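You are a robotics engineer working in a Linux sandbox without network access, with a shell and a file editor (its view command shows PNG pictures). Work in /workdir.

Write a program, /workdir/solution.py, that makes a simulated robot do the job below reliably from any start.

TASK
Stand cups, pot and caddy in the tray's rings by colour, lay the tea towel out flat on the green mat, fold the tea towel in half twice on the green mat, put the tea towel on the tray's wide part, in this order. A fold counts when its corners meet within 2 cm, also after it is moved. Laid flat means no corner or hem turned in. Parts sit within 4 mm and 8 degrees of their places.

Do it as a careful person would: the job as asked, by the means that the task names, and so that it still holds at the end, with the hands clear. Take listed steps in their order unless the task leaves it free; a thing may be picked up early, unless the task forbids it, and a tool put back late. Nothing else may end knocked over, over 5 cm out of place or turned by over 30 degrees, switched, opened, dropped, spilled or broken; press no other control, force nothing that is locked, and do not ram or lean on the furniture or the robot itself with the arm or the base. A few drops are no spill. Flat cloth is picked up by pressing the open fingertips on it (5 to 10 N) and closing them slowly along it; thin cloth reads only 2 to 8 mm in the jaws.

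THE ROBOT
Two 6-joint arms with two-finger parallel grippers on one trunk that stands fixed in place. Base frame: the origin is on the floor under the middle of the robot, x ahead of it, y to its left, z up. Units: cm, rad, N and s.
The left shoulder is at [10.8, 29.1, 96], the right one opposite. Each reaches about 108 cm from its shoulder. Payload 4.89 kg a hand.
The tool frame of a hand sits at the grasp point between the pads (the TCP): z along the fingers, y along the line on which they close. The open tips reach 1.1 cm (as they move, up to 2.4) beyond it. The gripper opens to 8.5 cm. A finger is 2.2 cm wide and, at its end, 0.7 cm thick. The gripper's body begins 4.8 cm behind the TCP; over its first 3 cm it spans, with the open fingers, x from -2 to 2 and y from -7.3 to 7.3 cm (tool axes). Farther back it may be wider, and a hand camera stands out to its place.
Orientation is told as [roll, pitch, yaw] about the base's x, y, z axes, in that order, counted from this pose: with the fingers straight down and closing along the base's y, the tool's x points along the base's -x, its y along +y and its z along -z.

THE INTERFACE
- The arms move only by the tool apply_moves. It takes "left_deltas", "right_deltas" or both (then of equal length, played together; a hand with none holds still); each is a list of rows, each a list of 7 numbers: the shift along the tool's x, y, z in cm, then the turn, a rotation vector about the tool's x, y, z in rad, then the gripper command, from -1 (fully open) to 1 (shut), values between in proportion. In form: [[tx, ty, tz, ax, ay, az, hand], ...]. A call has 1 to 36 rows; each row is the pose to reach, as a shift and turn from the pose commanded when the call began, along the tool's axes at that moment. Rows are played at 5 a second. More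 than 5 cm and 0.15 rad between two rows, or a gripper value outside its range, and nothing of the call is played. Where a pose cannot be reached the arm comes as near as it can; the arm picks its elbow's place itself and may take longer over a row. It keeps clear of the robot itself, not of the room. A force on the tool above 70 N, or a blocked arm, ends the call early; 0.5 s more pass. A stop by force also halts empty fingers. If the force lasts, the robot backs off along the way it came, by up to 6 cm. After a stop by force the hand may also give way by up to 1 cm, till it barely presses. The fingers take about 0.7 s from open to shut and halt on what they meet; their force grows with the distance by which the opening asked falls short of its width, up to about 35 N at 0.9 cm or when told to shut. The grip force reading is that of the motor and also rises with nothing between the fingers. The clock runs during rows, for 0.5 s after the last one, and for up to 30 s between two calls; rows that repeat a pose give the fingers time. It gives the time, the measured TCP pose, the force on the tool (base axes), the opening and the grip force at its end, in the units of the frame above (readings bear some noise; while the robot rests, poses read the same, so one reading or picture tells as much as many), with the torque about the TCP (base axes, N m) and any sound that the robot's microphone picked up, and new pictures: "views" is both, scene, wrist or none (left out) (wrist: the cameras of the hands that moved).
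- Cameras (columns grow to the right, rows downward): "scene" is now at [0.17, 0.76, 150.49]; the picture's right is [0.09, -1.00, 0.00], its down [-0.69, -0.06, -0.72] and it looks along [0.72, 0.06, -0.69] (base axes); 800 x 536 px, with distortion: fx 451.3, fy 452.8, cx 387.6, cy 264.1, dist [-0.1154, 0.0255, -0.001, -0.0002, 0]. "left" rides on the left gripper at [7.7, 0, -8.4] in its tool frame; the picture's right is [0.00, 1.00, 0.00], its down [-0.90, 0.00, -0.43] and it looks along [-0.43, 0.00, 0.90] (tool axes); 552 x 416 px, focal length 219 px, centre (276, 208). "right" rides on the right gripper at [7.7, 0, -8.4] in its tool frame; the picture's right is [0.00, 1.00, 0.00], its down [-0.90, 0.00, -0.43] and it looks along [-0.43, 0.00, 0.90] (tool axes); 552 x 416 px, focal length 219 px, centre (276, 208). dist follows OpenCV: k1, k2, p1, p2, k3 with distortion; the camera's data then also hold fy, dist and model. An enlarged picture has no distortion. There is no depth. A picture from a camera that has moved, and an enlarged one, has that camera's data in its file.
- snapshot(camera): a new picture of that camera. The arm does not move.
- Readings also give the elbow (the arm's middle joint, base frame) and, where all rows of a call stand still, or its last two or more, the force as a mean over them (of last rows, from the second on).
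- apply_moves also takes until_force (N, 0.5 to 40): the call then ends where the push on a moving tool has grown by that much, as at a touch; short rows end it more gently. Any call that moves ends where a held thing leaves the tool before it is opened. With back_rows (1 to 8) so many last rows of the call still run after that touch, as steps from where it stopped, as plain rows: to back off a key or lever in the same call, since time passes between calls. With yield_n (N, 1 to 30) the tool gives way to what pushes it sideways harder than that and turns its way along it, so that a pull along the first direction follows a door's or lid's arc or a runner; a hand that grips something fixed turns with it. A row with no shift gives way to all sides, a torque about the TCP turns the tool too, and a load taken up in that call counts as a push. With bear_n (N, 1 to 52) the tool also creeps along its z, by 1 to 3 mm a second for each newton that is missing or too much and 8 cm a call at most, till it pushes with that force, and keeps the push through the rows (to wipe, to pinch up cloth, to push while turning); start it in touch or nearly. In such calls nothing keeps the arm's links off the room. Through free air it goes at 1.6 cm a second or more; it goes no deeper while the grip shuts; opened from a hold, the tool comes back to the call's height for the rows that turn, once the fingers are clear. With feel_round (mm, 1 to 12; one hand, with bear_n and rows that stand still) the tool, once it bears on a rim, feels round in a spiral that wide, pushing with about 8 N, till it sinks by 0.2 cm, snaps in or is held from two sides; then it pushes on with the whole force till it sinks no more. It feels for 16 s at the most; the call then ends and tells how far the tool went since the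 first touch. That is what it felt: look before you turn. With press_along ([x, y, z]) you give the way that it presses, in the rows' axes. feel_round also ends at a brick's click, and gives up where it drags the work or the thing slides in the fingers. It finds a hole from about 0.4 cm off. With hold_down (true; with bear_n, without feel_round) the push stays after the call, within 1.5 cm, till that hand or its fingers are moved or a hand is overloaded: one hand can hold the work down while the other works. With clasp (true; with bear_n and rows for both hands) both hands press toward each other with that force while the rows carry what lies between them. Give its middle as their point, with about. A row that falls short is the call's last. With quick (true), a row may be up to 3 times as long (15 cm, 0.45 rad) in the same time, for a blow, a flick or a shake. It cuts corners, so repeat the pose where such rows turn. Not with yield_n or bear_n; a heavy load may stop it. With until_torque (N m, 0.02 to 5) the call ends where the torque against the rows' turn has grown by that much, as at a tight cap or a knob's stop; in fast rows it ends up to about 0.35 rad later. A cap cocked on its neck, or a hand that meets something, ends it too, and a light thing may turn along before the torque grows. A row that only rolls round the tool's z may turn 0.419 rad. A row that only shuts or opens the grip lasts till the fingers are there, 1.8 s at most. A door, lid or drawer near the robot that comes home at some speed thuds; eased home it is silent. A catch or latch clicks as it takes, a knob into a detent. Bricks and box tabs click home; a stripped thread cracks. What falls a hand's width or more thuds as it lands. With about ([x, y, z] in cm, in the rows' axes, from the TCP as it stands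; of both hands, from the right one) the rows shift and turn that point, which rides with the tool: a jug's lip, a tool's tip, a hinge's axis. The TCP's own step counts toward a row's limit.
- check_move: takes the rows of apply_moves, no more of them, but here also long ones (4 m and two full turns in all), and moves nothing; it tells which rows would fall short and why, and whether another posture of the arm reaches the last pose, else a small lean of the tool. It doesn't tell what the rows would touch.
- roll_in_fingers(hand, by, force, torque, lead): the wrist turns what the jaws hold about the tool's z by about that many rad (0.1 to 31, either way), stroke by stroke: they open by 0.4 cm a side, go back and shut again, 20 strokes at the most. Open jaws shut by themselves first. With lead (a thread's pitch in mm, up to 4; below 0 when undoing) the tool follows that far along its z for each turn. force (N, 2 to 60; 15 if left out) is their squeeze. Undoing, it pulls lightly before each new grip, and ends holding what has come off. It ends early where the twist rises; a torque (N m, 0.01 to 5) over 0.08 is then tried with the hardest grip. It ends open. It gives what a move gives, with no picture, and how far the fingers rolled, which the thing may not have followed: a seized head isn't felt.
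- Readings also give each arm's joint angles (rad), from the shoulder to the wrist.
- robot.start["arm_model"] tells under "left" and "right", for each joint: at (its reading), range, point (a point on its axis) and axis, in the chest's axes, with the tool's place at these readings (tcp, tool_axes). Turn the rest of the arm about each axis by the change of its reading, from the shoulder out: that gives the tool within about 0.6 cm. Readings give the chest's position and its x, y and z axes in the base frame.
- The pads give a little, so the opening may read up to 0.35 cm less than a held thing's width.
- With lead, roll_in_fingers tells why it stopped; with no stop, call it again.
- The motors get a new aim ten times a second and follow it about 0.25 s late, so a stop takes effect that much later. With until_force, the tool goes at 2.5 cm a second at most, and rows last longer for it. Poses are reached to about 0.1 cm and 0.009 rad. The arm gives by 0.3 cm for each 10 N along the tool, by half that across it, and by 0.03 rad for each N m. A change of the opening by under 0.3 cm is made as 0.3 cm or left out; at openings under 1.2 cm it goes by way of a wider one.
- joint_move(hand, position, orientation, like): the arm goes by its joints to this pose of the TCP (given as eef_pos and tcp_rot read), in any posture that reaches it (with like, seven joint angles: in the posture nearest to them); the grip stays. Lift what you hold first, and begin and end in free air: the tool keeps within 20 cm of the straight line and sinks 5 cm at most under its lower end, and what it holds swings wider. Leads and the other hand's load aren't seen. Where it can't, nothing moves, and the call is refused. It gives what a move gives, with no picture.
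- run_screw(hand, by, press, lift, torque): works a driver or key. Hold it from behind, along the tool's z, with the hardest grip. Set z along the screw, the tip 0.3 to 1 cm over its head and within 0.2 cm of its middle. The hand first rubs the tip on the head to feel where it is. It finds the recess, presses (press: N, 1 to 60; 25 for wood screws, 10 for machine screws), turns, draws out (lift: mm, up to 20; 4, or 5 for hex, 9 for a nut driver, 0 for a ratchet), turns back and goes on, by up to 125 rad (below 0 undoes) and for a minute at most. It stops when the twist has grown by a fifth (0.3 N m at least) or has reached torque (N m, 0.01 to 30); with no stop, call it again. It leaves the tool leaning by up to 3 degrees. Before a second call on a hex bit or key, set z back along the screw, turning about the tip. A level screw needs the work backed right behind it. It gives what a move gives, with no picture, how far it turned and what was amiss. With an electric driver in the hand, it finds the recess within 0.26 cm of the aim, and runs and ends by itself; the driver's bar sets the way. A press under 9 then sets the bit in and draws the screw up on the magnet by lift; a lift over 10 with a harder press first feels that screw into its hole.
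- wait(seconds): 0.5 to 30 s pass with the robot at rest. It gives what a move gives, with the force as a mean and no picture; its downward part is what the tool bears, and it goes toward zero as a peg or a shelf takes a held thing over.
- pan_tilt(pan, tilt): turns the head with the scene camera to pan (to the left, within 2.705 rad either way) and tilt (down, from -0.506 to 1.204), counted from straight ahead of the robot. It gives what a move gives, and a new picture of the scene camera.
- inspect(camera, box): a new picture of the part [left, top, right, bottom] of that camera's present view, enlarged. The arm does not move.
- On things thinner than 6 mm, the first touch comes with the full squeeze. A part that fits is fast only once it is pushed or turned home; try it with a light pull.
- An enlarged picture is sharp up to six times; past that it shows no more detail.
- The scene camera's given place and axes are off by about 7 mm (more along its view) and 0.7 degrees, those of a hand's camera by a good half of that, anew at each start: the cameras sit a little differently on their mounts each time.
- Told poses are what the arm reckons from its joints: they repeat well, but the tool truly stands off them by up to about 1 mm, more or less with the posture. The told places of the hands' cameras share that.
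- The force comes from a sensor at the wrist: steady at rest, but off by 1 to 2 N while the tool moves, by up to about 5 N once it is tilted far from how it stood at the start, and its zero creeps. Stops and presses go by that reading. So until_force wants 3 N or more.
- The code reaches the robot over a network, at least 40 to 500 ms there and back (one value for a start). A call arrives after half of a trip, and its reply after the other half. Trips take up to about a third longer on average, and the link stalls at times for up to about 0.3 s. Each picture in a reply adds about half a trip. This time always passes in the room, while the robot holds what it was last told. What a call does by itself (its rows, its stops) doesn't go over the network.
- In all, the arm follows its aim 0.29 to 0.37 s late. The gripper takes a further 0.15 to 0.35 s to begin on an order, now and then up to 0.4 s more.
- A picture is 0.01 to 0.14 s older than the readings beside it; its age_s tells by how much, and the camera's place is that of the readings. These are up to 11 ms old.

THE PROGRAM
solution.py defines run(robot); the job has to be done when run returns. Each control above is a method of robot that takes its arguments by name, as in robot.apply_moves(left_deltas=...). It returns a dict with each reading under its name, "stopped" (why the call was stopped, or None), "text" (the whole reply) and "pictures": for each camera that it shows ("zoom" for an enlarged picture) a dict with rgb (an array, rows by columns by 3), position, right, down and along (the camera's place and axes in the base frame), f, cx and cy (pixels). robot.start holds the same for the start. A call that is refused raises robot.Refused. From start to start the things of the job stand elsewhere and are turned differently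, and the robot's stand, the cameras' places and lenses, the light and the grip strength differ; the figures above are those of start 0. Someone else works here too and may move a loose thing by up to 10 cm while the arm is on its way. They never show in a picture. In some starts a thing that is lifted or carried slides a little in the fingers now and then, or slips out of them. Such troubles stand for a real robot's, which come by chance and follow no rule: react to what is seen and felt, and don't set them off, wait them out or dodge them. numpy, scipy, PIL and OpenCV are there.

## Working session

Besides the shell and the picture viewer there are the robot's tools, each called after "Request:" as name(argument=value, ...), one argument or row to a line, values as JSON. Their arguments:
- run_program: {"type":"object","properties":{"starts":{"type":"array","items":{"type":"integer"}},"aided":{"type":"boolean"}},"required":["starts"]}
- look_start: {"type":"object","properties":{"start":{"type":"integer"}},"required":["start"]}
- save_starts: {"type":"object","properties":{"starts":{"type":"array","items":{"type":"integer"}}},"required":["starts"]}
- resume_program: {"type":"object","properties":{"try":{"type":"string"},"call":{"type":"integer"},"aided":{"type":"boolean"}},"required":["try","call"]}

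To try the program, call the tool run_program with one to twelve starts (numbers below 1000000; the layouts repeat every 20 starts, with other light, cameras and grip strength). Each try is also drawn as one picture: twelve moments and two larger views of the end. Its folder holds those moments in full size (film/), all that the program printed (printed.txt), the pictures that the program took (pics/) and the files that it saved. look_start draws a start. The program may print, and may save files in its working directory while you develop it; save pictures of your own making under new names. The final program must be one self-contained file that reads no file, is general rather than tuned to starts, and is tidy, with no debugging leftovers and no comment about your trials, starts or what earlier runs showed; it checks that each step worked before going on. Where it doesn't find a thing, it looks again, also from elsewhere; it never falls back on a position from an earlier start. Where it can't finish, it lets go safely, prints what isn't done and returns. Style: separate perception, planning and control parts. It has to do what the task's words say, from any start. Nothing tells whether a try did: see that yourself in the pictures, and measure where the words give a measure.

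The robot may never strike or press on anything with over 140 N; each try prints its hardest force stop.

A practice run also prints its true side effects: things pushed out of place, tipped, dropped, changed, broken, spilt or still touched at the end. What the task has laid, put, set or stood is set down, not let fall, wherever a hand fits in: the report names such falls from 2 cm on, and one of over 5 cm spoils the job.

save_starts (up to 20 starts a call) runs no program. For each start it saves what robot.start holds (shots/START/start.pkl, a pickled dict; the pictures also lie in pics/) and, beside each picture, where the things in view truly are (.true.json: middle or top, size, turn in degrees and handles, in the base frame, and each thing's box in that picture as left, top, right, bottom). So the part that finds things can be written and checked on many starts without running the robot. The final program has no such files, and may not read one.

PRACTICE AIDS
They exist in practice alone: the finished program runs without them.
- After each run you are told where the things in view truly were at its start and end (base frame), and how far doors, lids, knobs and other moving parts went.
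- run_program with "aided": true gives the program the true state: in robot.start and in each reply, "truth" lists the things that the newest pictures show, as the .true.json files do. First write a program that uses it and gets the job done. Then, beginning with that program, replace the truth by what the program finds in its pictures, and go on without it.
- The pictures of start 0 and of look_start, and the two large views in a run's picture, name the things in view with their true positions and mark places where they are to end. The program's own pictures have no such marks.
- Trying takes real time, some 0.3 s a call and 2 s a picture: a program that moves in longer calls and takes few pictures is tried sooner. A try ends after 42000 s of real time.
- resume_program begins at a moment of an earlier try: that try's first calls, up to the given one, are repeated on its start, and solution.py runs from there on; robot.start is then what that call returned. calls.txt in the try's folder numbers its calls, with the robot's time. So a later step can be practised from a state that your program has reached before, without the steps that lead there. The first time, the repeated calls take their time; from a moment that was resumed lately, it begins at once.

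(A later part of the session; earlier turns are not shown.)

```bash
cd /workdir; cat src/72_tea_set.py src/24_outlines.py; sed -n 1,60p src/44_pinches.py
```

```text
# ======================================================================================
# The job: cups, pot and caddy into their rings
# ======================================================================================

@dataclass
class TeaSet:
    """The tray, the kind that each ring is meant for, and the things that were found."""
    tray: Tray
    kinds: list
    things: list
    towel_spots: np.ndarray

    def seated(self, ring):
        return next((thing for thing in self.things if thing.kind is self.kinds[ring]
                     and distance(thing.foot[:2], self.tray.seat(ring)[:2]) < 0.45), None)

    @property
    def loose(self):
        seated = [self.seated(ring) for ring in range(4)]
        return [thing for thing in self.things if thing not in seated]

    def obstacles_for(self, thing):
        return Obstacles(self.tray, [other for other in self.things if other is not thing],
                         self.towel_spots)


def view_tray_side(rig, table, variant):
    """Views of the tray's side of the table from the head and from two places of the left hand."""
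    low, high = table.tray_side
    middle = at_height([(low[0] + high[0]) / 2, table.left_y + 12], table.z)
    swing = 0.35 * (0, 1, -1)[variant % 3]
    rig.park(["left"])
    views = [rig.look("scene", at_height(list(itertools.product(
        (low[0] + 4, high[0] - 2), (table.left_y - 12, table.left_y + 42))), table.z))]
    for aside, yaw in ((8.0, swing - 0.5), (-8.0, swing + 0.5)):
        rig.go("left", rig.arms["left"].viewpoint(middle + (0, aside, 0), 38.0, yaw, 0.15))
        views.append(rig.look("left"))
    return views


def survey_tea_set(rig, table, variant, known=None):
    """Finds the tray and the things. Rings that things hide keep the kinds known before."""
    views = view_tray_side(rig, table, variant)
    tray, fit = refine_tray(views, known.tray, known.things) if known else (None, 0.0)
    tray = tray if fit > 0.5 else find_tray(views, *table.tray_side, table.z)
    kinds = tray and (known.kinds if known else ring_kinds(views, tray))
    if not kinds:
        raise Trouble("the tray and its rings were not found")
    return TeaSet(tray, kinds, find_things(views, *table.tray_side, tray),
                  stripe_spots(views[0], *table.tray_side, table.z + 2.0))


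def holds_thing(rig, kind):
    return rig.asked["left"] + 0.15 < rig.opening("left") < 2 * kind.radius + 0.2


def pick_up(rig, thing, grasp, table):
    """Looks at the thing from close by, grips it and lifts it to the carrying height."""
    width, rise = 2 * thing.kind.radius, (table.z + CARRY_HEIGHT - thing.foot[2]) * UP
    rig.preset(["left"], width + PICK_GAP)
    rig.go("left", grasp.pose(thing.foot + rise))
    view = rig.look("left")
    seen = refine_thing([view], thing, 1.0)
    if seen.score < 0.25 or colour_share([view], thing.kind, seen.foot[None])[0] < 0.15:
        raise Trouble(f"the {thing.kind.name} is no longer where it was")
    thing.foot = seen.foot
    if rig.go_until_touch("left", grasp.pose(thing.foot + 5.0 * UP), grasp.pose(thing.foot),
                          pace=0.5, force=6.0):
        raise Trouble(f"the fingers met something above the {thing.kind.name}")
    rig.grip(["left"], width - SQUEEZE)
    if not holds_thing(rig, thing.kind):
        raise Trouble(f"the {thing.kind.name} is not between the fingers")
    rig.go("left", grasp.pose(thing.foot + rise), pace=2.0)


def sight_ring(rig, tea_set, thing, grasp):
    """Updates the tray's pose from the hand's camera; returns the held foot in tool axes."""
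    view, pose = rig.look("left"), rig.pose("left")
    meant = Thing(thing.kind, pose.place_of(grasp.foot_in_hand))
    held = refine_thing([view], meant, 1.3, np.array([pose.axes[:, 1], UP]))
    held = held if held.score > 0.5 else meant
    others = [other for other in tea_set.things if other is not thing]
    tray, fit = refine_tray([view], tea_set.tray, others + [held], reach=0.6)
    if fit < 0.35:
        raise Trouble("the tray is no longer where it was")
    tea_set.tray = tray
    return (held.foot - pose.position) @ pose.axes


def lower_into_ring(rig, tea_set, thing, ring, grasp):
    """Steers the held thing over its ring by sight and lowers it till it stands on the floor."""
    def over_seat(height):
        return grasp.holding(in_hand, tea_set.tray.seat(ring) + height * UP)

    def on_floor():
        return rig.pose("left").place_of(in_hand)[2] < tea_set.tray.floor_z + 0.35

    in_hand = grasp.foot_in_hand
    rig.go("left", over_seat(CARRY_HEIGHT - Tray.FLOOR), pace=STEADY)
    in_hand = sight_ring(rig, tea_set, thing, grasp)
    for _ in range(2):
        rig.go("left", over_seat(1.9), pace=1.5)
        in_hand = sight_ring(rig, tea_set, thing, grasp)
        rig.go_until_touch("left", over_seat(1.3), over_seat(-0.7), pace=0.2)
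        if not on_floor():
            rig.feel_for_hole("left")
        if on_floor() and holds_thing(rig, thing.kind):
            return tea_set.tray.seat(ring)
    raise Trouble(f"the {thing.kind.name} does not go into its ring")


def let_go_of(rig, kind):
    rig.grip(["left"], 2 * kind.radius + RELEASE_GAP)
    rig.go("left", rig.pose("left").shifted((CARRY_HEIGHT - Tray.FLOOR) * UP), pace=2.0)


def put_back(rig, thing, grasp, table):
    above = grasp.pose(at_height(thing.foot, table.z + CARRY_HEIGHT))
    rig.rise(["left"], above.position[2])
    rig.go("left", above, pace=STEADY)
    rig.go_until_touch("left", grasp.pose(thing.foot - 0.5 * UP), pace=0.4)
    let_go_of(rig, thing.kind)


def fill_ring(rig, table, tea_set, ring):
    """Brings the handiest loose thing of the ring's kind into the ring."""
    kind, arm = tea_set.kinds[ring], rig.arms["left"]
    plans = [(*plan_carry(arm, thing, tea_set.tray.seat(ring), tea_set.obstacles_for(thing)), thing)
             for thing in tea_set.loose if thing.kind is kind]
    cost, at_pick, at_ring, thing = min(plans, key=lambda plan: plan[0], default=(math.inf,) * 4)
    if cost == math.inf:
        raise Trouble(f"no {kind.name} was found within reach")
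    pick_up(rig, thing, at_pick, table)
    try:
        thing.foot = lower_into_ring(rig, tea_set, thing, ring, at_ring)
    except Trouble:
        if holds_thing(rig, kind):
            put_back(rig, thing, at_pick, table)
        raise
    let_go_of(rig, kind)


def seat_tea_set(rig, table, tea_set=None):
    """Fills the rings until a fresh look shows each thing in its own; returns that look."""
    for attempt in range(10):
        try:
            tea_set = survey_tea_set(rig, table, attempt, tea_set)
            empty = [ring for ring in ring_order(rig.arms["left"], tea_set.tray)
                     if not tea_set.seated(ring)]
            if not empty:
                return tea_set
            for ring in empty:
                fill_ring(rig, table, tea_set, ring)
        except Trouble as trouble:
            print(f"Looking again: {trouble}.")
            rig.grip(["left"], min(max(rig.opening("left"), 2 * CUP.radius) + RELEASE_GAP, FULLY_OPEN))
        rig.rise(["left"], table.z + 22)
        rig.preset(["left"], FULLY_OPEN)
    raise Trouble("not all of the cups, pot and caddy could be stood in their rings")


# ======================================================================================
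# Perception: matching the outlines of known shapes to a picture's edges
# ======================================================================================

class Edges:
    """The colour edges of a view, blurred to about `grain` cm at the distance of `near`."""

    def __init__(self, view, near, grain):
        self.view = view
        self.pixels_per_cm = view.focal[0] / distance(view.position, near)
        blur = max(0.8, grain * self.pixels_per_cm)
        smooth = cv2.GaussianBlur(np.log(view.rgb + 25.0), (0, 0), max(0.8, blur / 2))
        dx, dy = (cv2.Sobel(smooth, cv2.CV_32F, *order) for order in ((1, 0), (0, 1)))
        tensor = np.dstack([(dx * dx + dy * dy).sum(axis=2), (dx * dx - dy * dy).sum(axis=2),
                            2 * (dx * dy).sum(axis=2)])
        self.tensor = cv2.GaussianBlur(tensor, (0, 0), blur / 2)
        noise = 1.5 * np.median(self.tensor[..., 0]) + 1e-4
        self.direction = np.float32(self.tensor[..., 1:] / (self.tensor[..., :1] + noise))

    def normals(self, points, tangents):
        step = self.view.project(points + 0.05 * tangents)[0] - self.view.project(points)[0]
        step /= np.maximum(np.linalg.norm(step, axis=-1, keepdims=True), 1e-9)
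        return np.stack([-step[..., 1], step[..., 0]], axis=-1)

    @staticmethod
    def doubled(normals):
        x, y = normals[..., 0], normals[..., 1]
        return np.stack([x * x - y * y, 2 * x * y], axis=-1)

    def agreement(self, points, tangents, shifts):
        """For each shift of an outline: summed edge agreement, and how many points are seen."""
        wanted = self.doubled(self.normals(points, tangents))
        found, seen = self.view.sample(self.direction, points + shifts[:, None])
        return ((found * wanted).sum(axis=-1) * seen).sum(axis=-1), seen.sum(axis=-1)

    def nearest(self, points, tangents, reach):
        """The strongest edge within reach across each outline point: pixel, normal, weight."""
        pixels, seen = self.view.project(points)
        normals = self.normals(points, tangents)
        offsets = np.linspace(-1, 1, 25) * max(reach * self.pixels_per_cm, 1.5)
        lines = np.float32(pixels[:, None] + offsets[:, None] * normals[:, None])
        wanted = self.doubled(normals)[:, None]
        across = (cv2.remap(self.tensor, lines, None, cv2.INTER_CUBIC)[..., 1:] * wanted).sum(-1)
        aligned = (cv2.remap(self.direction, lines, None, cv2.INTER_LINEAR) * wanted).sum(-1)
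        peaks = (across >= np.roll(across, 1, axis=1)) & (across >= np.roll(across, -1, axis=1))
        peaks[:, [0, -1]] = False
        merit = peaks * np.maximum(across, 0) ** 0.25 * (1.2 - (offsets / offsets[-1]) ** 2)
        rows, best = np.arange(len(points)), np.argmax(merit, axis=1)
        weights = np.maximum(aligned[rows, best], 0) * peaks[rows, best] * seen
        return lines[rows, best], normals, weights


def best_agreement(edge_maps, outline_in, shifts):
    """Mean agreement (-1 to 1) of an outline over several views, for each shift."""
    total, count = np.zeros(len(shifts)), np.zeros(len(shifts))
    for edges in edge_maps:
        points, tangents = outline_in(edges.view)
        if len(points):
            agreement, seen = edges.agreement(points, tangents, shifts)
            total += agreement / len(points)
            count += seen / len(points)
    return total / np.maximum(count, 0.6 * len(edge_maps))


def fit_outline(edge_maps, outline_in, moved, pose, reaches):
    """Refines a pose. outline_in(view, pose) gives the outline's points and tangents there,
    and moved(points, pose, change) the same points after a small change of the pose."""
    pose = np.array(pose, float)
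    for reach in reaches:
        matches = []
        for edges in edge_maps:
            points, tangents = outline_in(edges.view, pose)
            if len(points):
                matches.append((edges, points, *edges.nearest(points, tangents, reach)))

        def misfits(change):
            parts = [weights / edges.pixels_per_cm * (normals * (
                edges.view.project(moved(points, pose, change))[0] - pixels)).sum(axis=1)
                for edges, points, pixels, normals, weights in matches]
            return np.concatenate(parts + [0.02 * change])

        pose = pose + optimize.least_squares(misfits, np.zeros(len(pose)), loss="cauchy",
                                             f_scale=reach / 4).x
    return pose


def circle(centre, radius, count):
    """Points and tangents of a level circle."""
    angles = np.arange(count) * 2 * math.pi / count
    outward = at_height(np.stack([np.cos(angles), np.sin(angles)], axis=1), 0.0)
    return centre + radius * outward, np.cross(UP, outward)


def silhouette(view, foot, profile, count):
    """Points and tangents along the outer outline of a convex, upright, round body."""
    cloud = np.concatenate([circle(foot + z * UP, radius, 48)[0] for z, radius in profile])
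    local = (cloud - view.position) @ view.axes
    if local[:, 2].min() < 1:
        return np.zeros((0, 3)), np.zeros((0, 3))
    flat = np.float32(1000 * local[:, :2] / local[:, 2:])
    order = cv2.convexHull(flat, returnPoints=False)[:, 0]
    order = np.append(order, order[0])
    travelled = np.r_[0, np.cumsum(np.linalg.norm(np.diff(flat[order], axis=0), axis=1))]
    stations = (np.arange(count) + 0.5) * travelled[-1] / count
    piece = np.searchsorted(travelled, stations) - 1
    share = (stations - travelled[piece]) / np.diff(travelled)[piece]
    steps = np.diff(cloud[order], axis=0)[piece]
    return (cloud[order[piece]] + share[:, None] * steps,
            steps / np.linalg.norm(steps, axis=1, keepdims=True))


def joined(outlines):
    return tuple(np.concatenate(part) for part in zip(*outlines))


def square_of_shifts(reach, step):
    line = np.arange(-reach, reach + step / 2, step)
    return at_height(np.array(list(itertools.product(line, line))), 0.0)


# ======================================================================================
# Planning: where to pinch the towel
# ======================================================================================

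SIDE = {"left": 1, "right": -1}
TRAIL = {hand: unit([0.35, side]) for hand, side in SIDE.items()}  # from a hand to the tail it lays
PINCH_OPENING, WIDE_OPENING = 3.5, 8.0
LEANS = sorted(np.arange(-0.7, 0.71, 0.05), key=abs)


@dataclass
class Pinch:
    """Open fingertips set down at a spot; the ridge that they raise has the hand's yaw."""
    arm: Arm
    spot: np.ndarray
    ridge: np.ndarray
    opening: float
    pose: Pose

    def at(self, xy, z, turned=0.0, lean=(0.0, 0.0)):
        """The pose that has the shut fingertips at another place."""
        return self.arm.placing(SHUT_TIP, at_height(xy, z), self.pose.yaw + turned, np.array(lean))


def fingertips_on(spot, z, yaw, lean, opening):
    """The pose with both open fingertips at height z. For that it leans about its closing line."""
    tips = at_height(spot, z + FINGER_HALF_WIDTH * abs(math.sin(lean)))
    return Pose.placing(tip_reach(opening) * UP, tips, yaw, lean * heading(yaw))


def can_set_down(arm, pose):
    return arm.reaches(pose) and arm.reaches(pose.shifted(4.0 * UP))


def plan_pinch(arm, spot, ridge, z, opening, later_ridge=None):
    """The handiest way to set both fingertips down astride a ridge, or None; and its cost.

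    With a later ridge, the hand may face either way, and has room to be turned to that.
    """
    half_turns = (0,) if later_ridge is None else (0, -1, 1, -2, 2)
    turned = 0.0 if later_ridge is None else turn_between(ridge, later_ridge)
    best = (None, math.inf)
    for half_turn, lean in itertools.product(half_turns, LEANS):
        yaw = angle_of(ridge) + half_turn * math.pi
        cost = 2 * lean ** 2 + 0.3 * (half_turn % 2) + 0.03 * abs(yaw)
        if cost < best[1] and abs(yaw + turned) < arm.roll_limit - 0.7:
            pose = fingertips_on(spot, z, yaw, lean, opening)
            if can_set_down(arm, pose):
                best = (Pinch(arm, spot, ridge, opening, pose), cost)
    return best


def spot_near(towel, tip, ridge, opening, spare):
    """The place next to a tip at which both fingertips come down well within the cloth."""
    spots = tip.place + square_of_shifts(7.0, 0.2)[:, :2]
    spots = np.vstack([spots[towel.top.lookup(towel.depth, spots) > 0], tip.place])
    pads = np.array([a * FINGER_HALF_WIDTH * ridge + b * opening / 2 * left_of(ridge)
                     for a in (-1, 1) for b in (-1, 1)])
```

```bash
cd /workdir; cat exp/dev.py; cat tmp/dry.py; cat tmp/t_z8.py; cat tmp/load.py; cat tmp/lay.py
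```

```text
# ---------------- development wrapper (not part of the final program) ----------------
import time as _time, pickle as _pickle, traceback as _tb, builtins as _b, os as _os
np.set_printoptions(precision=2, suppress=True, linewidth=200)
_LOG = open('log.txt', 'a'); _b.print('WALL', _time.strftime('%H:%M:%S'), file=_LOG); _T0 = _time.time(); TRUTH = {}; CAP = [7000]
START = int(_os.getcwd().split('start')[-1].split('_')[0]) if 'start' in _os.getcwd() else -1
def log(*a): _b.print(*a, file=_LOG, flush=True)
def print(*a): log('PRINT', *a); _b.print(*a)
class _Spy:
    def __init__(s, robot):
        s.r = robot; s.start = robot.start; s.Refused = robot.Refused; s.n = 0; s.pics = 0; s.note(robot.start)
    def note(s, reply):
        t = reply.get('truth')
        if t:
            TRUTH['all'] = t
            for x in t: TRUTH[x['name']] = x
    def __getattr__(s, name):
        def call(**kw):
            if _time.time() - _T0 > CAP[0]: raise RuntimeError('dev time cap')
            s.n += 1; r = getattr(s.r, name)(**kw); s.note(r)
            if name in ('snapshot', 'inspect'):
                s.pics += 1; t = TRUTH.get('tea towel', {})
                log(f"{s.n:3d} pic {kw['camera']}", 'towel', t.get('own_corners'), t.get('lies_open'), t.get('top_z'))
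            else:
                hs = [h for h in HANDS if h + '_deltas' in kw]
                n = len(kw[hs[0] + '_deltas']) if hs else 0
                log(f"{s.n:3d} real {_time.time()-_T0:4.0f} t {r['time']:5.1f} n{n}", *[f"{h[0]} {r[h+'_eef_pos']} {np.array(r[h+'_tcp_rot'])} F{r[h+'_ft_force']} w{r[h+'_width']} g{r[h+'_gripper_force']}" for h in hs],
                    (r['stopped'] or '')[:70], *[x[:150] for x in r['text'].split('\n') if 'reach' in x or 'short' in x or 'sound' in x])
            return r
        return call
def _traced(name, show):
    f = globals().get(name)
    if f is None: return
    def g(*a, **k):
        r = f(*a, **k)
        try: log('   >', name, show(r, *a))
        except Exception as e: log('   >', name, 'show failed', e)
        return r
    globals()[name] = g
_NM = {'cup': 'small tea cup', 'pot': 'sugar pot', 'caddy': 'tea caddy'}
def _err(t):
    c = [x for x in TRUTH.get('all', []) if x['name'] == _NM[t.kind.name]]
    if not c: return ''
    x = min(c, key=lambda x: distance(x['centre'][:2], t.foot[:2]))
    return f"err {t.foot - np.r_[x['centre'][:2], x['foot_top_z'][0]]} tilt {x['tilt']}"
def _terr(t):
    x = TRUTH.get('tea tray')
    return x and f"err {t.centre - x['centre'][:2]} {math.degrees(wrap(t.yaw - math.radians(x['yaw']))):.1f}"
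_depth = [0]
_traced('touch_table', lambda r, *a: r)
_traced('calibrate_mount', lambda r, *a: (r[0], r[1].centre, round(r[2], 2)))
_traced('survey_tea_set', lambda r, *a: [(t.kind.name, t.foot, round(t.score, 2), _err(t)) for t in r.things])
_traced('refine_tray', lambda r, *a: (r[0].centre, round(r[1], 2), _terr(r[0])))
_traced('plan_carry', lambda r, *a: r)
_rt = refine_thing
def refine_thing(views, *a, **k):
    r = _rt(views, *a, **k)
    if len(views) == 1: log('   > refine_thing', r.kind.name, r.foot, 'from', a[0].foot, round(r.score, 2), _err(r))
    return r
_P = lambda ps: ps and {h: p and (p.spot, 'yaw', round(p.pose.yaw, 2), 'lean', p.pose.lean, 'op', p.opening) for h, p in ps.items()}
_traced('plan_spread', lambda r, *a: (_P(r[0]), r[1]))
_traced('plan_lift', lambda r, *a: r and _P({r[0]: r[1]}))
_traced('plan_fetch', lambda r, *a: _P({a[1]: r}))
_traced('plan_crease', lambda r, *a: _P(r))
_traced('plan_slide', lambda r, *a: {h: [p.position[:2] for p in v] for h, v in r.items()})
_traced('pull_taut', lambda r, *a: r)
_traced('sight_far_hem', lambda r, *a: (a[2], round(a[3], 2), round(r, 2), tc().tolist() if TRUTH else ''))
_traced('take_hem', lambda r, *a: (r, [a[0].opening(h) for h in a[1]]))
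_traced('table_edge_x', lambda r, *a: r)
_traced('lay_flat', lambda r, *a: 'FLAT ' + _tz())
_traced('fold_first', lambda r, *a: 'HALF ' + _tz())
_traced('fold_second', lambda r, *a: 'PACKET ' + _tz())
_traced('look_at_wide_part', lambda r, *a: 'TRAY ' + _tz())
_traced('plan_squaring', lambda r, *a: {h: [p.position[:2] for p in v] for h, v in r.items()})
_N = [0]
def _tz(): t = TRUTH.get('tea towel'); return str((t['own_corners'], t['lies_open'], t['top_z'])) if t else ''
def tc(): return np.array(TRUTH['tea towel']['own_corners'])[:, :2]
def _spread():
    if 'tea towel' not in TRUTH: return ''
    c = tc()
    return f"SPREAD {np.round([distance(c[i], c[j]) for i, j in ((0, 1), (2, 3), (0, 3), (1, 2), (0, 2), (1, 3))], 1)}"
def draw_towel(tw, k=1):
    im = np.clip(tw.top.rgb * tw.top.seen[..., None], 0, 255).astype(np.uint8).copy(); tips = tw.tips() if len(tw.outline) else []
    P = lambda p: tuple(int(round(v)) for v in ((p - tw.top.low) / tw.CELL)[::-1])
    for t in tips:
        c = (255, 0, 0) if t.likeness > .6 else (255, 160, 0)
        cv2.line(im, P(t.place), P(t.place + 3 * t.along), c, 1)
    if 'tea towel' in TRUTH:
        for c in tc(): cv2.circle(im, P(c), 2, (255, 0, 255), 1)
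    im = np.ascontiguousarray(im[::-1, ::-1]); H, W = im.shape[:2]
    for t in tips:
        x, y = P(t.place - 2 * unit(t.along + t.across)); cv2.putText(im, f"{t.likeness:.2f}".replace('0.', '.'), (W - x - 14, H - y + 4), 0, 0.4, (255, 255, 255))
    _N[0] += 1; cv2.putText(im, f"{START}/{_N[0]}", (4, 14), 0, 0.5, (255, 255, 0)); cv2.imwrite(f'top{_N[0]:02d}.png', im[:, :, ::-1])
    r = tw.quadrangle if len(tw.outline) and tw.area > 200 else None
    return f"top{_N[0]} area {tw.area:.0f} " + (f"{r.point(0, 0)} d{r.depths} b{r.breadths} skew {r.skew:.1f} dir {math.degrees(angle_of(r.point(0, 1) - r.point(0, -1))):.0f} mf {r.misfit(tw.outline):.1f} lack {np.round([c.lack for c in tw.corners], 1)} " if r else '') + _spread()
_traced('look_at_mat', lambda r, *a: draw_towel(r))
_traced('look_at_wide_part', lambda r, *a: draw_towel(r))
def _staged(name):
    f = globals().get(name)
    if f is None: return
    def g(*a, **k):
        log('STAGE', name, 'after call', a[0].robot.n)
        if name == 'fold_onto_tray': _keep(a[0], a[1], tea_set=_pack(a[2]))
        return f(*a, **k)
    globals()[name] = g
for _n in 'fold_onto_tray fetch_towel spread_out slide_into_place open_further fold_first fold_second put_on_tray grip_closed_end hang_over_edge smooth_corners bring_far_corners_near make_neat free_hands seat_tea_set withdraw'.split(): _staged(_n)
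def _pack(ts): return dict(tray=ts.tray.__dict__, kinds=[k.name for k in ts.kinds], things=[(t.kind.name, t.foot) for t in ts.things], spots=ts.towel_spots)
def _unpack(d):
    K = {k.name: k for k in KINDS}
    return TeaSet(Tray(**d['tray']), [K[n] for n in d['kinds']], [Thing(K[n], f) for n, f in d['things']], d['spots'])
def _keep(rig, table, **more):
    _pickle.dump(dict(start={k: v for k, v in rig.robot.start.items() if k in ('arm_model', 'chest position', 'pictures')}, mounts=rig.mounts, whites=rig.whites, z=table.z, mat=table.mat.__dict__, **more), open('state.pkl', 'wb'))
def _restore(robot, folder):
    st = _pickle.load(open(f'/workdir/runs/{folder}/state.pkl', 'rb'))
    robot.start = dict(robot.start, **st['start']); rig = Rig(robot); rig.mounts, rig.whites = st['mounts'], st['whites']
    rig.asked = {h: (0.0 if rig.opening(h) < 1.5 else rig.opening(h)) for h in HANDS}
    return rig, Table(st['z'], Rectangle(**st['mat']), st['mat']['centre'][0] - 29.0), st
#EXTRA#
_run = run
def run(robot):
    try: _run(_Spy(robot))
    except BaseException:
        log(_tb.format_exc()); _b.print('DEV-EXC', _tb.format_exc().splitlines()[-1]); raise SystemExit(1)
    log('END real', round(_time.time() - _T0))
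exec(open('/workdir/tmp/load.py').read())
Pose.from_readings=classmethod(lambda c,p,r,y: c.from_axes(p,Rotation.from_euler('xyz',r).as_matrix()@TOOL_DOWN,y))
def sill_room(P,rad):
    mx,my=table.mat.centre
    d=np.stack([np.maximum(mx+24.7-P[:,0],0),np.maximum(P[:,1]-my-60.5,0),np.maximum(np.abs(P[:,2]-97)-2.2,0)],1)
    return min((np.linalg.norm(d,axis=1)-rad).min(),(mx+30-P[:,0]-rad).min())
class Ref(Exception): pass
class Fake:
    Refused=Ref
    def __init__(s,start):
        s.start=start; s.r=dict(start); s.t=0; s.n=0; s.arms={h:Arm(start,h) for h in HANDS}
        s.p={h:Pose.from_readings(start[h+'_eef_pos'],start[h+'_tcp_rot'],0) for h in HANDS}; s.maxlean=0; s.gap=99; s.unreach=0; s.low=99; s.room=99; s.sill=99
    def apply_moves(s,**kw):
        s.n+=1; tr={}
        for h in HANDS:
            rows=kw.get(h+'_deltas')
            if rows is None: continue
            assert 1<=len(rows)<=36, len(rows)
            b=s.p[h]; last=b; tr[h]=[]
            if kw.get('until_force')==3.0: rows=rows[:max(1,len(rows)//3)]
            for r in rows:
                pos=b.position+b.axes@r[:3]; ax=b.axes@turn(r[3:6]); assert -1<=r[6]<=1
                assert distance(pos,last.position)<5.0, ('step',distance(pos,last.position))
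                assert Rotation.from_matrix(last.axes.T@ax).magnitude()<0.15, 'turn'
                last=Pose.from_readings(pos,Rotation.from_matrix(ax@TOOL_DOWN).as_euler('xyz'),last.yaw); tr[h].append(last)
                s.maxlean=max(s.maxlean,np.linalg.norm(last.lean)); s.unreach+=not s.arms[h].reaches(last,0.5)
                if not s.arms[h].reaches(last,0.5) and len(sys.argv)>1: print('unreach',h,last.position,last.yaw,last.lean,[f.name for f in traceback.extract_stack()[1:-3]])
                c,rad=hand_shape((1-r[6])/2*8.5); P=last.place_of(c); s.low=min(s.low,np.maximum(np.maximum(P[:,2]-72,69.9-P[:,2])-rad,table.edge_x-P[:,0]-rad).min()); s.room=min(s.room,OB.room_to_posts(OB.posts,P,rad)); s.sill=min(s.sill,sill_room(P,rad))
            s.p[h]=last; n=len(rows)
            s.r[h+'_eef_pos']=list(last.position); s.r[h+'_tcp_rot']=list(Rotation.from_matrix(last.axes@TOOL_DOWN).as_euler('xyz'))
            s.r[h+'_width']=max(0.45,(1-rows[-1][6])/2*8.5); s.r[h+'_joint angles']=[0]*6+[last.yaw/s.arms[h].turns_yaw[6]]
        c,rad=hand_shape(3.0)
        for i in range(n):
            a,b=[(tr[h][i] if h in tr else s.p[h]).place_of(c) for h in HANDS]
            s.gap=min(s.gap,(np.linalg.norm(a[:,None]-b,axis=2)-rad[:,None]-rad).min())
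        s.t+=n*0.2+0.8; s.r['stopped']='force' if kw.get('until_force')==3.0 else None; return dict(s.r)
    def report(s,tag):
        o=f"{tag}: t{s.t:.0f} lean{s.maxlean:.2f} gap{s.gap:.0f} low{s.low:.1f} room{s.room:.1f} sill{s.sill:.1f}"+(f" UNREACH{s.unreach}" if s.unreach else ''); s.t=0;s.maxlean=0;s.gap=99;s.unreach=0;s.low=99;s.room=99; s.sill=99; return o
class FV:
    rgb=None; flip=False
    def __init__(s,rect,ground=(60,130,70)): s.rect=rect; s.g=np.float32(ground)
    def sample(s,im,pts):
        m=s.rect.margin(pts); v=((pts[...,:2]-s.rect.centre)@(s.rect.along if s.flip else left_of(s.rect.along))+14.7)%STRIPE_PITCH<STRIPE_WIDTH
        c=np.where(v[...,None],np.float32([50,80,170]),np.float32([220,220,220])); a=np.clip(m/0.2+.5,0,1)[...,None]
        return np.float32(a*c+(1-a)*s.g), np.ones(m.shape,bool)
NOW=[None]
_lam=look_at_mat
Rig.look=lambda self,cam,fr=None: FV(NOW[0])
sight_tray=lambda *a: None
import traceback
for L in (map(int,sys.argv[1:]) if len(sys.argv)>1 else range(20)):
    st=pickle.load(open(f'/workdir/shots/{L}/start.pkl','rb')); T={t['name']:t for f in glob.glob(f'/workdir/shots/{L}/pics/*scene*.true.json') for t in json.load(open(f))['things']}
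    mat=[t for n,t in T.items() if 'mat' in n][0]; tr=T['tea tray']
    table=Table(72.0,Rectangle(np.array(mat['top'][:2]),LEFTWARD,54,52),mat['top'][0]-29); tray=Tray(np.array(tr['centre'][:2]),math.radians(tr['yaw']),72.0)
    ts=TeaSet(tray,[CUP,CUP,POT,CADDY],[],np.zeros((0,2))); ts.things=[Thing(k,tray.seat(i)) for i,k in enumerate(ts.kinds)]
    OB=ts.obstacles_for(None); f=Fake(st); rig=Rig(f); out=[]
    try:
        rig.park(HANDS); f.report('')
        tw=T['tea towel']; spot=np.array(tw['own_corners'])[:,:2]; spot=spot[np.argmax(spot[:,1])]
        p,_=plan_pinch(rig.arms['left'],spot,-LEFTWARD,72,3.5,TRAIL['left']); take_cloth(rig,{'left':p},table.clear_z); draw_out(rig,table,'left',p); out.append(f.report('fetch'))
        NOW[0]=Rectangle(np.array([table.near_x+15,table.mat.centre[1]]),unit([.35,1]),48,12)
        w=open_further(rig,table,look_at_mat(rig,table),Misses(),[]); out.append(f.report(f'spread{w}'))
        NOW[0]=Rectangle(flat_middle(table),LEFTWARD,43.5,29); tv=look_at_mat(rig,table); ts_=[t for t in tv.tips() if t.place[0]>flat_middle(table)[0]]; tv.tips=lambda: ts_
        w=open_further(rig,table,tv,Misses(),[]); out.append(f.report(f'spread{w}'))
        out=[]; cy=table.mat.centre[1]; FV.flip=False
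        def lk(x,y,al,a,b): NOW[0]=Rectangle(np.array([x,y]),al,a,b); r=look_at_mat(rig,table); return r
        tv=lk(table.near_x+14.5,cy,LEFTWARD,43.5,25); slide_into_place(rig,table,tv,AHEAD); f.report('slide')
        tv=lk(table.near_x+23.5,cy,LEFTWARD,43.3,29.4); assert lies_spread(tv,table) and has_corners_out(tv); flat=tv.quadrangle; f.report('')
        smooth_corners(rig,table,tv); f.report('sm')
        hang_over_edge(rig,table,tv,cy); f.report('strip')
        for g in (4.5,0): slide_cloth(rig,plan_quarter_turn(rig.arms,flat,flat_middle(table)+g*AHEAD,72),3.5,table.clear_z); look_at_mat(rig,table)
        f.report('turn')
        for sg in (1,-1): slide_cloth(rig,plan_squaring(rig.arms,Quadrangle(flat.corners+sg*np.array([[0,0],[0,1],[0,1],[0,0]])),72),3.5,table.clear_z,.25)
        f.report('sq')
        NOW[0]=Rectangle(np.array([table.near_x+17.5,cy-5]),AHEAD,29.4,21.75); FV.flip=True
        half=fold_first(rig,table,flat); out.append(f.report('f1'))
        ym=min(table.left_y-12.8,0); NOW[0]=Rectangle(np.array([table.edge_x-OVERHANG+14.7,ym]),AHEAD,29.4,21.75)
        def sight_far_hem(rig,table,hand,x): NOW[0]=Rectangle(np.array([x-7.3,ym]),LEFTWARD,21.75,14.6); FV.flip=False; return x
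        pk=fold_second(rig,table,half); out.append(f.report('f2'))
        _ppo=plan_packet_overhang
        def plan_packet_overhang(arm,middle,*a):
            NOW[0]=Rectangle(np.array([table.edge_x-PACKET_OVERHANG+10.83,middle[1]]),AHEAD,21.65,14.7); return _ppo(arm,middle,*a)
        _lw=look_at_wide_part
        class OKv: is_folded_to=lambda *a: True
        look_at_wide_part=lambda *a: OKv()
        g,la,_=plan_packet_lay(rig.arms['left'],tray,table.farthest_x); out.append(f'sw{g.swing:.2f} st{la[1][0]-tray.wide_part.centre@g.way:.0f}')
        put_on_tray(rig,table,ts,pk); out.append(f.report('put')); look_at_wide_part=_lw; plan_packet_overhang=_ppo
        look_at_wide_part(rig,tray); free_hands(rig,table); withdraw(rig); f.report('end')
    except Exception as e:
        out.append(repr(e)+' '+' '.join(f.name for f in traceback.extract_tb(e.__traceback__)))
    print(L,table.mat.centre,*out,sep=' | ')
src=open('/workdir/tmp/dry.py').read().split('for L in (map')[0]; exec(src)
import os as _os
log=lambda *a: print(*a,end=' | '); _tz=_spread=lambda:''
exec(open('/workdir/exp/z8.py').read().split('def run(')[0])
snap=side=lambda *a,**k:None
look_at_wide_part=lambda *a:0
for L in (map(int,sys.argv[1:]) if len(sys.argv)>1 else range(20)):
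    st=pickle.load(open(f'/workdir/shots/{L}/start.pkl','rb')); T={t['name']:t for f in glob.glob(f'/workdir/shots/{L}/pics/*scene*.true.json') for t in json.load(open(f))['things']}
    mat=[t for n,t in T.items() if 'mat' in n][0]; tr=T['tea tray']
    table=Table(72.0,Rectangle(np.array(mat['top'][:2]),LEFTWARD,54,52),mat['top'][0]-29); tray=Tray(np.array(tr['centre'][:2]),math.radians(tr['yaw']),72.0)
    ts=TeaSet(tray,[CUP,CUP,POT,CADDY],[],np.zeros((0,2))); ts.things=[Thing(k,tray.seat(i)) for i,k in enumerate(ts.kinds)]
    OB=ts.obstacles_for(None); y0=min(table.left_y-12.8,0)
    def grip_closed_end(rig,table,packet,sw):
        g=FaceGrip(72.0,AHEAD,y0,sw,-1); take_hem(rig,{'left':g},hem_approach(table.edge_x,5.1,1.9,.33),85); f.report(''); return g
    f=Fake(st); rig=Rig(f); f.r['right_ft_force']=[0,0,8]; print(L,end=' ')
    try: transfer(rig,table,ts,None); print(f.report(''))
    except Exception as e: print(repr(e),[x.name for x in traceback.extract_tb(e.__traceback__)])
import glob,pickle,json,time,sys,os
for f in sorted(glob.glob('/workdir/src/*.py')): exec(compile(open(f).read(),f,'exec'))
def thing(truth, name): return [t for t in truth if t['name'] == name]
def data(s): return pickle.load(open(f'/workdir/runs/006_start{s}/data.pkl','rb'))
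def loadpic(f):
    p=json.load(open(f[:-4]+'.json')); p['rgb']=cv2.imread(f)[...,::-1].copy(); return p
def save(img,f='m'): cv2.imwrite(f'/workdir/tmp/{f}.png',np.clip(img,0,255).astype(np.uint8)[...,::-1])
def tile(ims,cols):
    h=max(i.shape[0] for i in ims); w=max(i.shape[1] for i in ims); rows=-(-len(ims)//cols)
    W=np.zeros((h*rows,w*cols,3),np.float32)
    for k,i in enumerate(ims): W[k//cols*h:k//cols*h+i.shape[0],k%cols*w:k%cols*w+i.shape[1]]=i
    return W
SS=(0,3,5,7,9,12,14,16)
np.set_printoptions(precision=2,suppress=True,linewidth=160)
exec(open('/workdir/tmp/load.py').read())
im=np.full((4*420,5*390,3),255,np.uint8)
for L in range(20):
    T=[t for f in glob.glob(f'/workdir/shots/{L}/pics/*.true.json') for t in json.load(open(f))['things']]; D={t['name']:t for t in T}
    mat=[t for n,t in D.items() if 'mat' in n][0]; tr=D['tea tray']; tray=Tray(np.array(tr['centre'][:2]),math.radians(tr['yaw']),72.0); w=tray.wide_part
    ox,oy=(L%5)*390,(L//5)*420; P=lambda p:(int(ox+250-p[1]*3),int(oy+400-(p[0]-20)*3.0))
    m=Rectangle(np.array(mat['top'][:2]),LEFTWARD,54,52)
    for r,c in ((m,(0,160,0)),(tray.footprint,(0,80,160)),(w,(0,0,255))): cv2.polylines(im,[np.int32([P(p) for p in r.corners()])],True,c,1)
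    for i in range(4): cv2.circle(im,P(tray.seat(i)),9,(0,0,0),1)
    cv2.line(im,P((m.centre[0]-29,80)),P((m.centre[0]-29,-45)),(0,0,0)); cv2.line(im,P((m.centre[0]+30.5,80)),P((m.centre[0]+30.5,-45)),(0,0,0))
    oth=[]
    for n,t in D.items():
        if n in ('tea tray','small tea cup','sugar pot','tea caddy','tea towel') or 'mat' in n or 'wide' in n: continue
        c=t.get('centre') or t.get('top')
        if c and 70<c[2]<95 and -45<c[1]<85 and c[0]<125: oth.append((n,c,t.get('size'))); cv2.circle(im,P(c),4,(255,0,0),-1); cv2.putText(im,n[:14],P(c),0,0.35,(255,0,0))
    cv2.putText(im,str(L),(ox+5,oy+60),0,0.7,(0,0,0),2)
    rs=tray.seat(0)[:2]+tray.seat(3)[:2]-2*w.centre
    print(L,'mat',m.centre,'wide-mat',np.round(w.centre-m.centre,1),'axis',round(math.degrees(angle_of(w.along))%180),'rings at',round(math.degrees(angle_of(rs))),[(n,np.round(c[:2]-m.centre).tolist()) for n,c,s in oth])
cv2.imwrite('/workdir/tmp/m.png',im)
```

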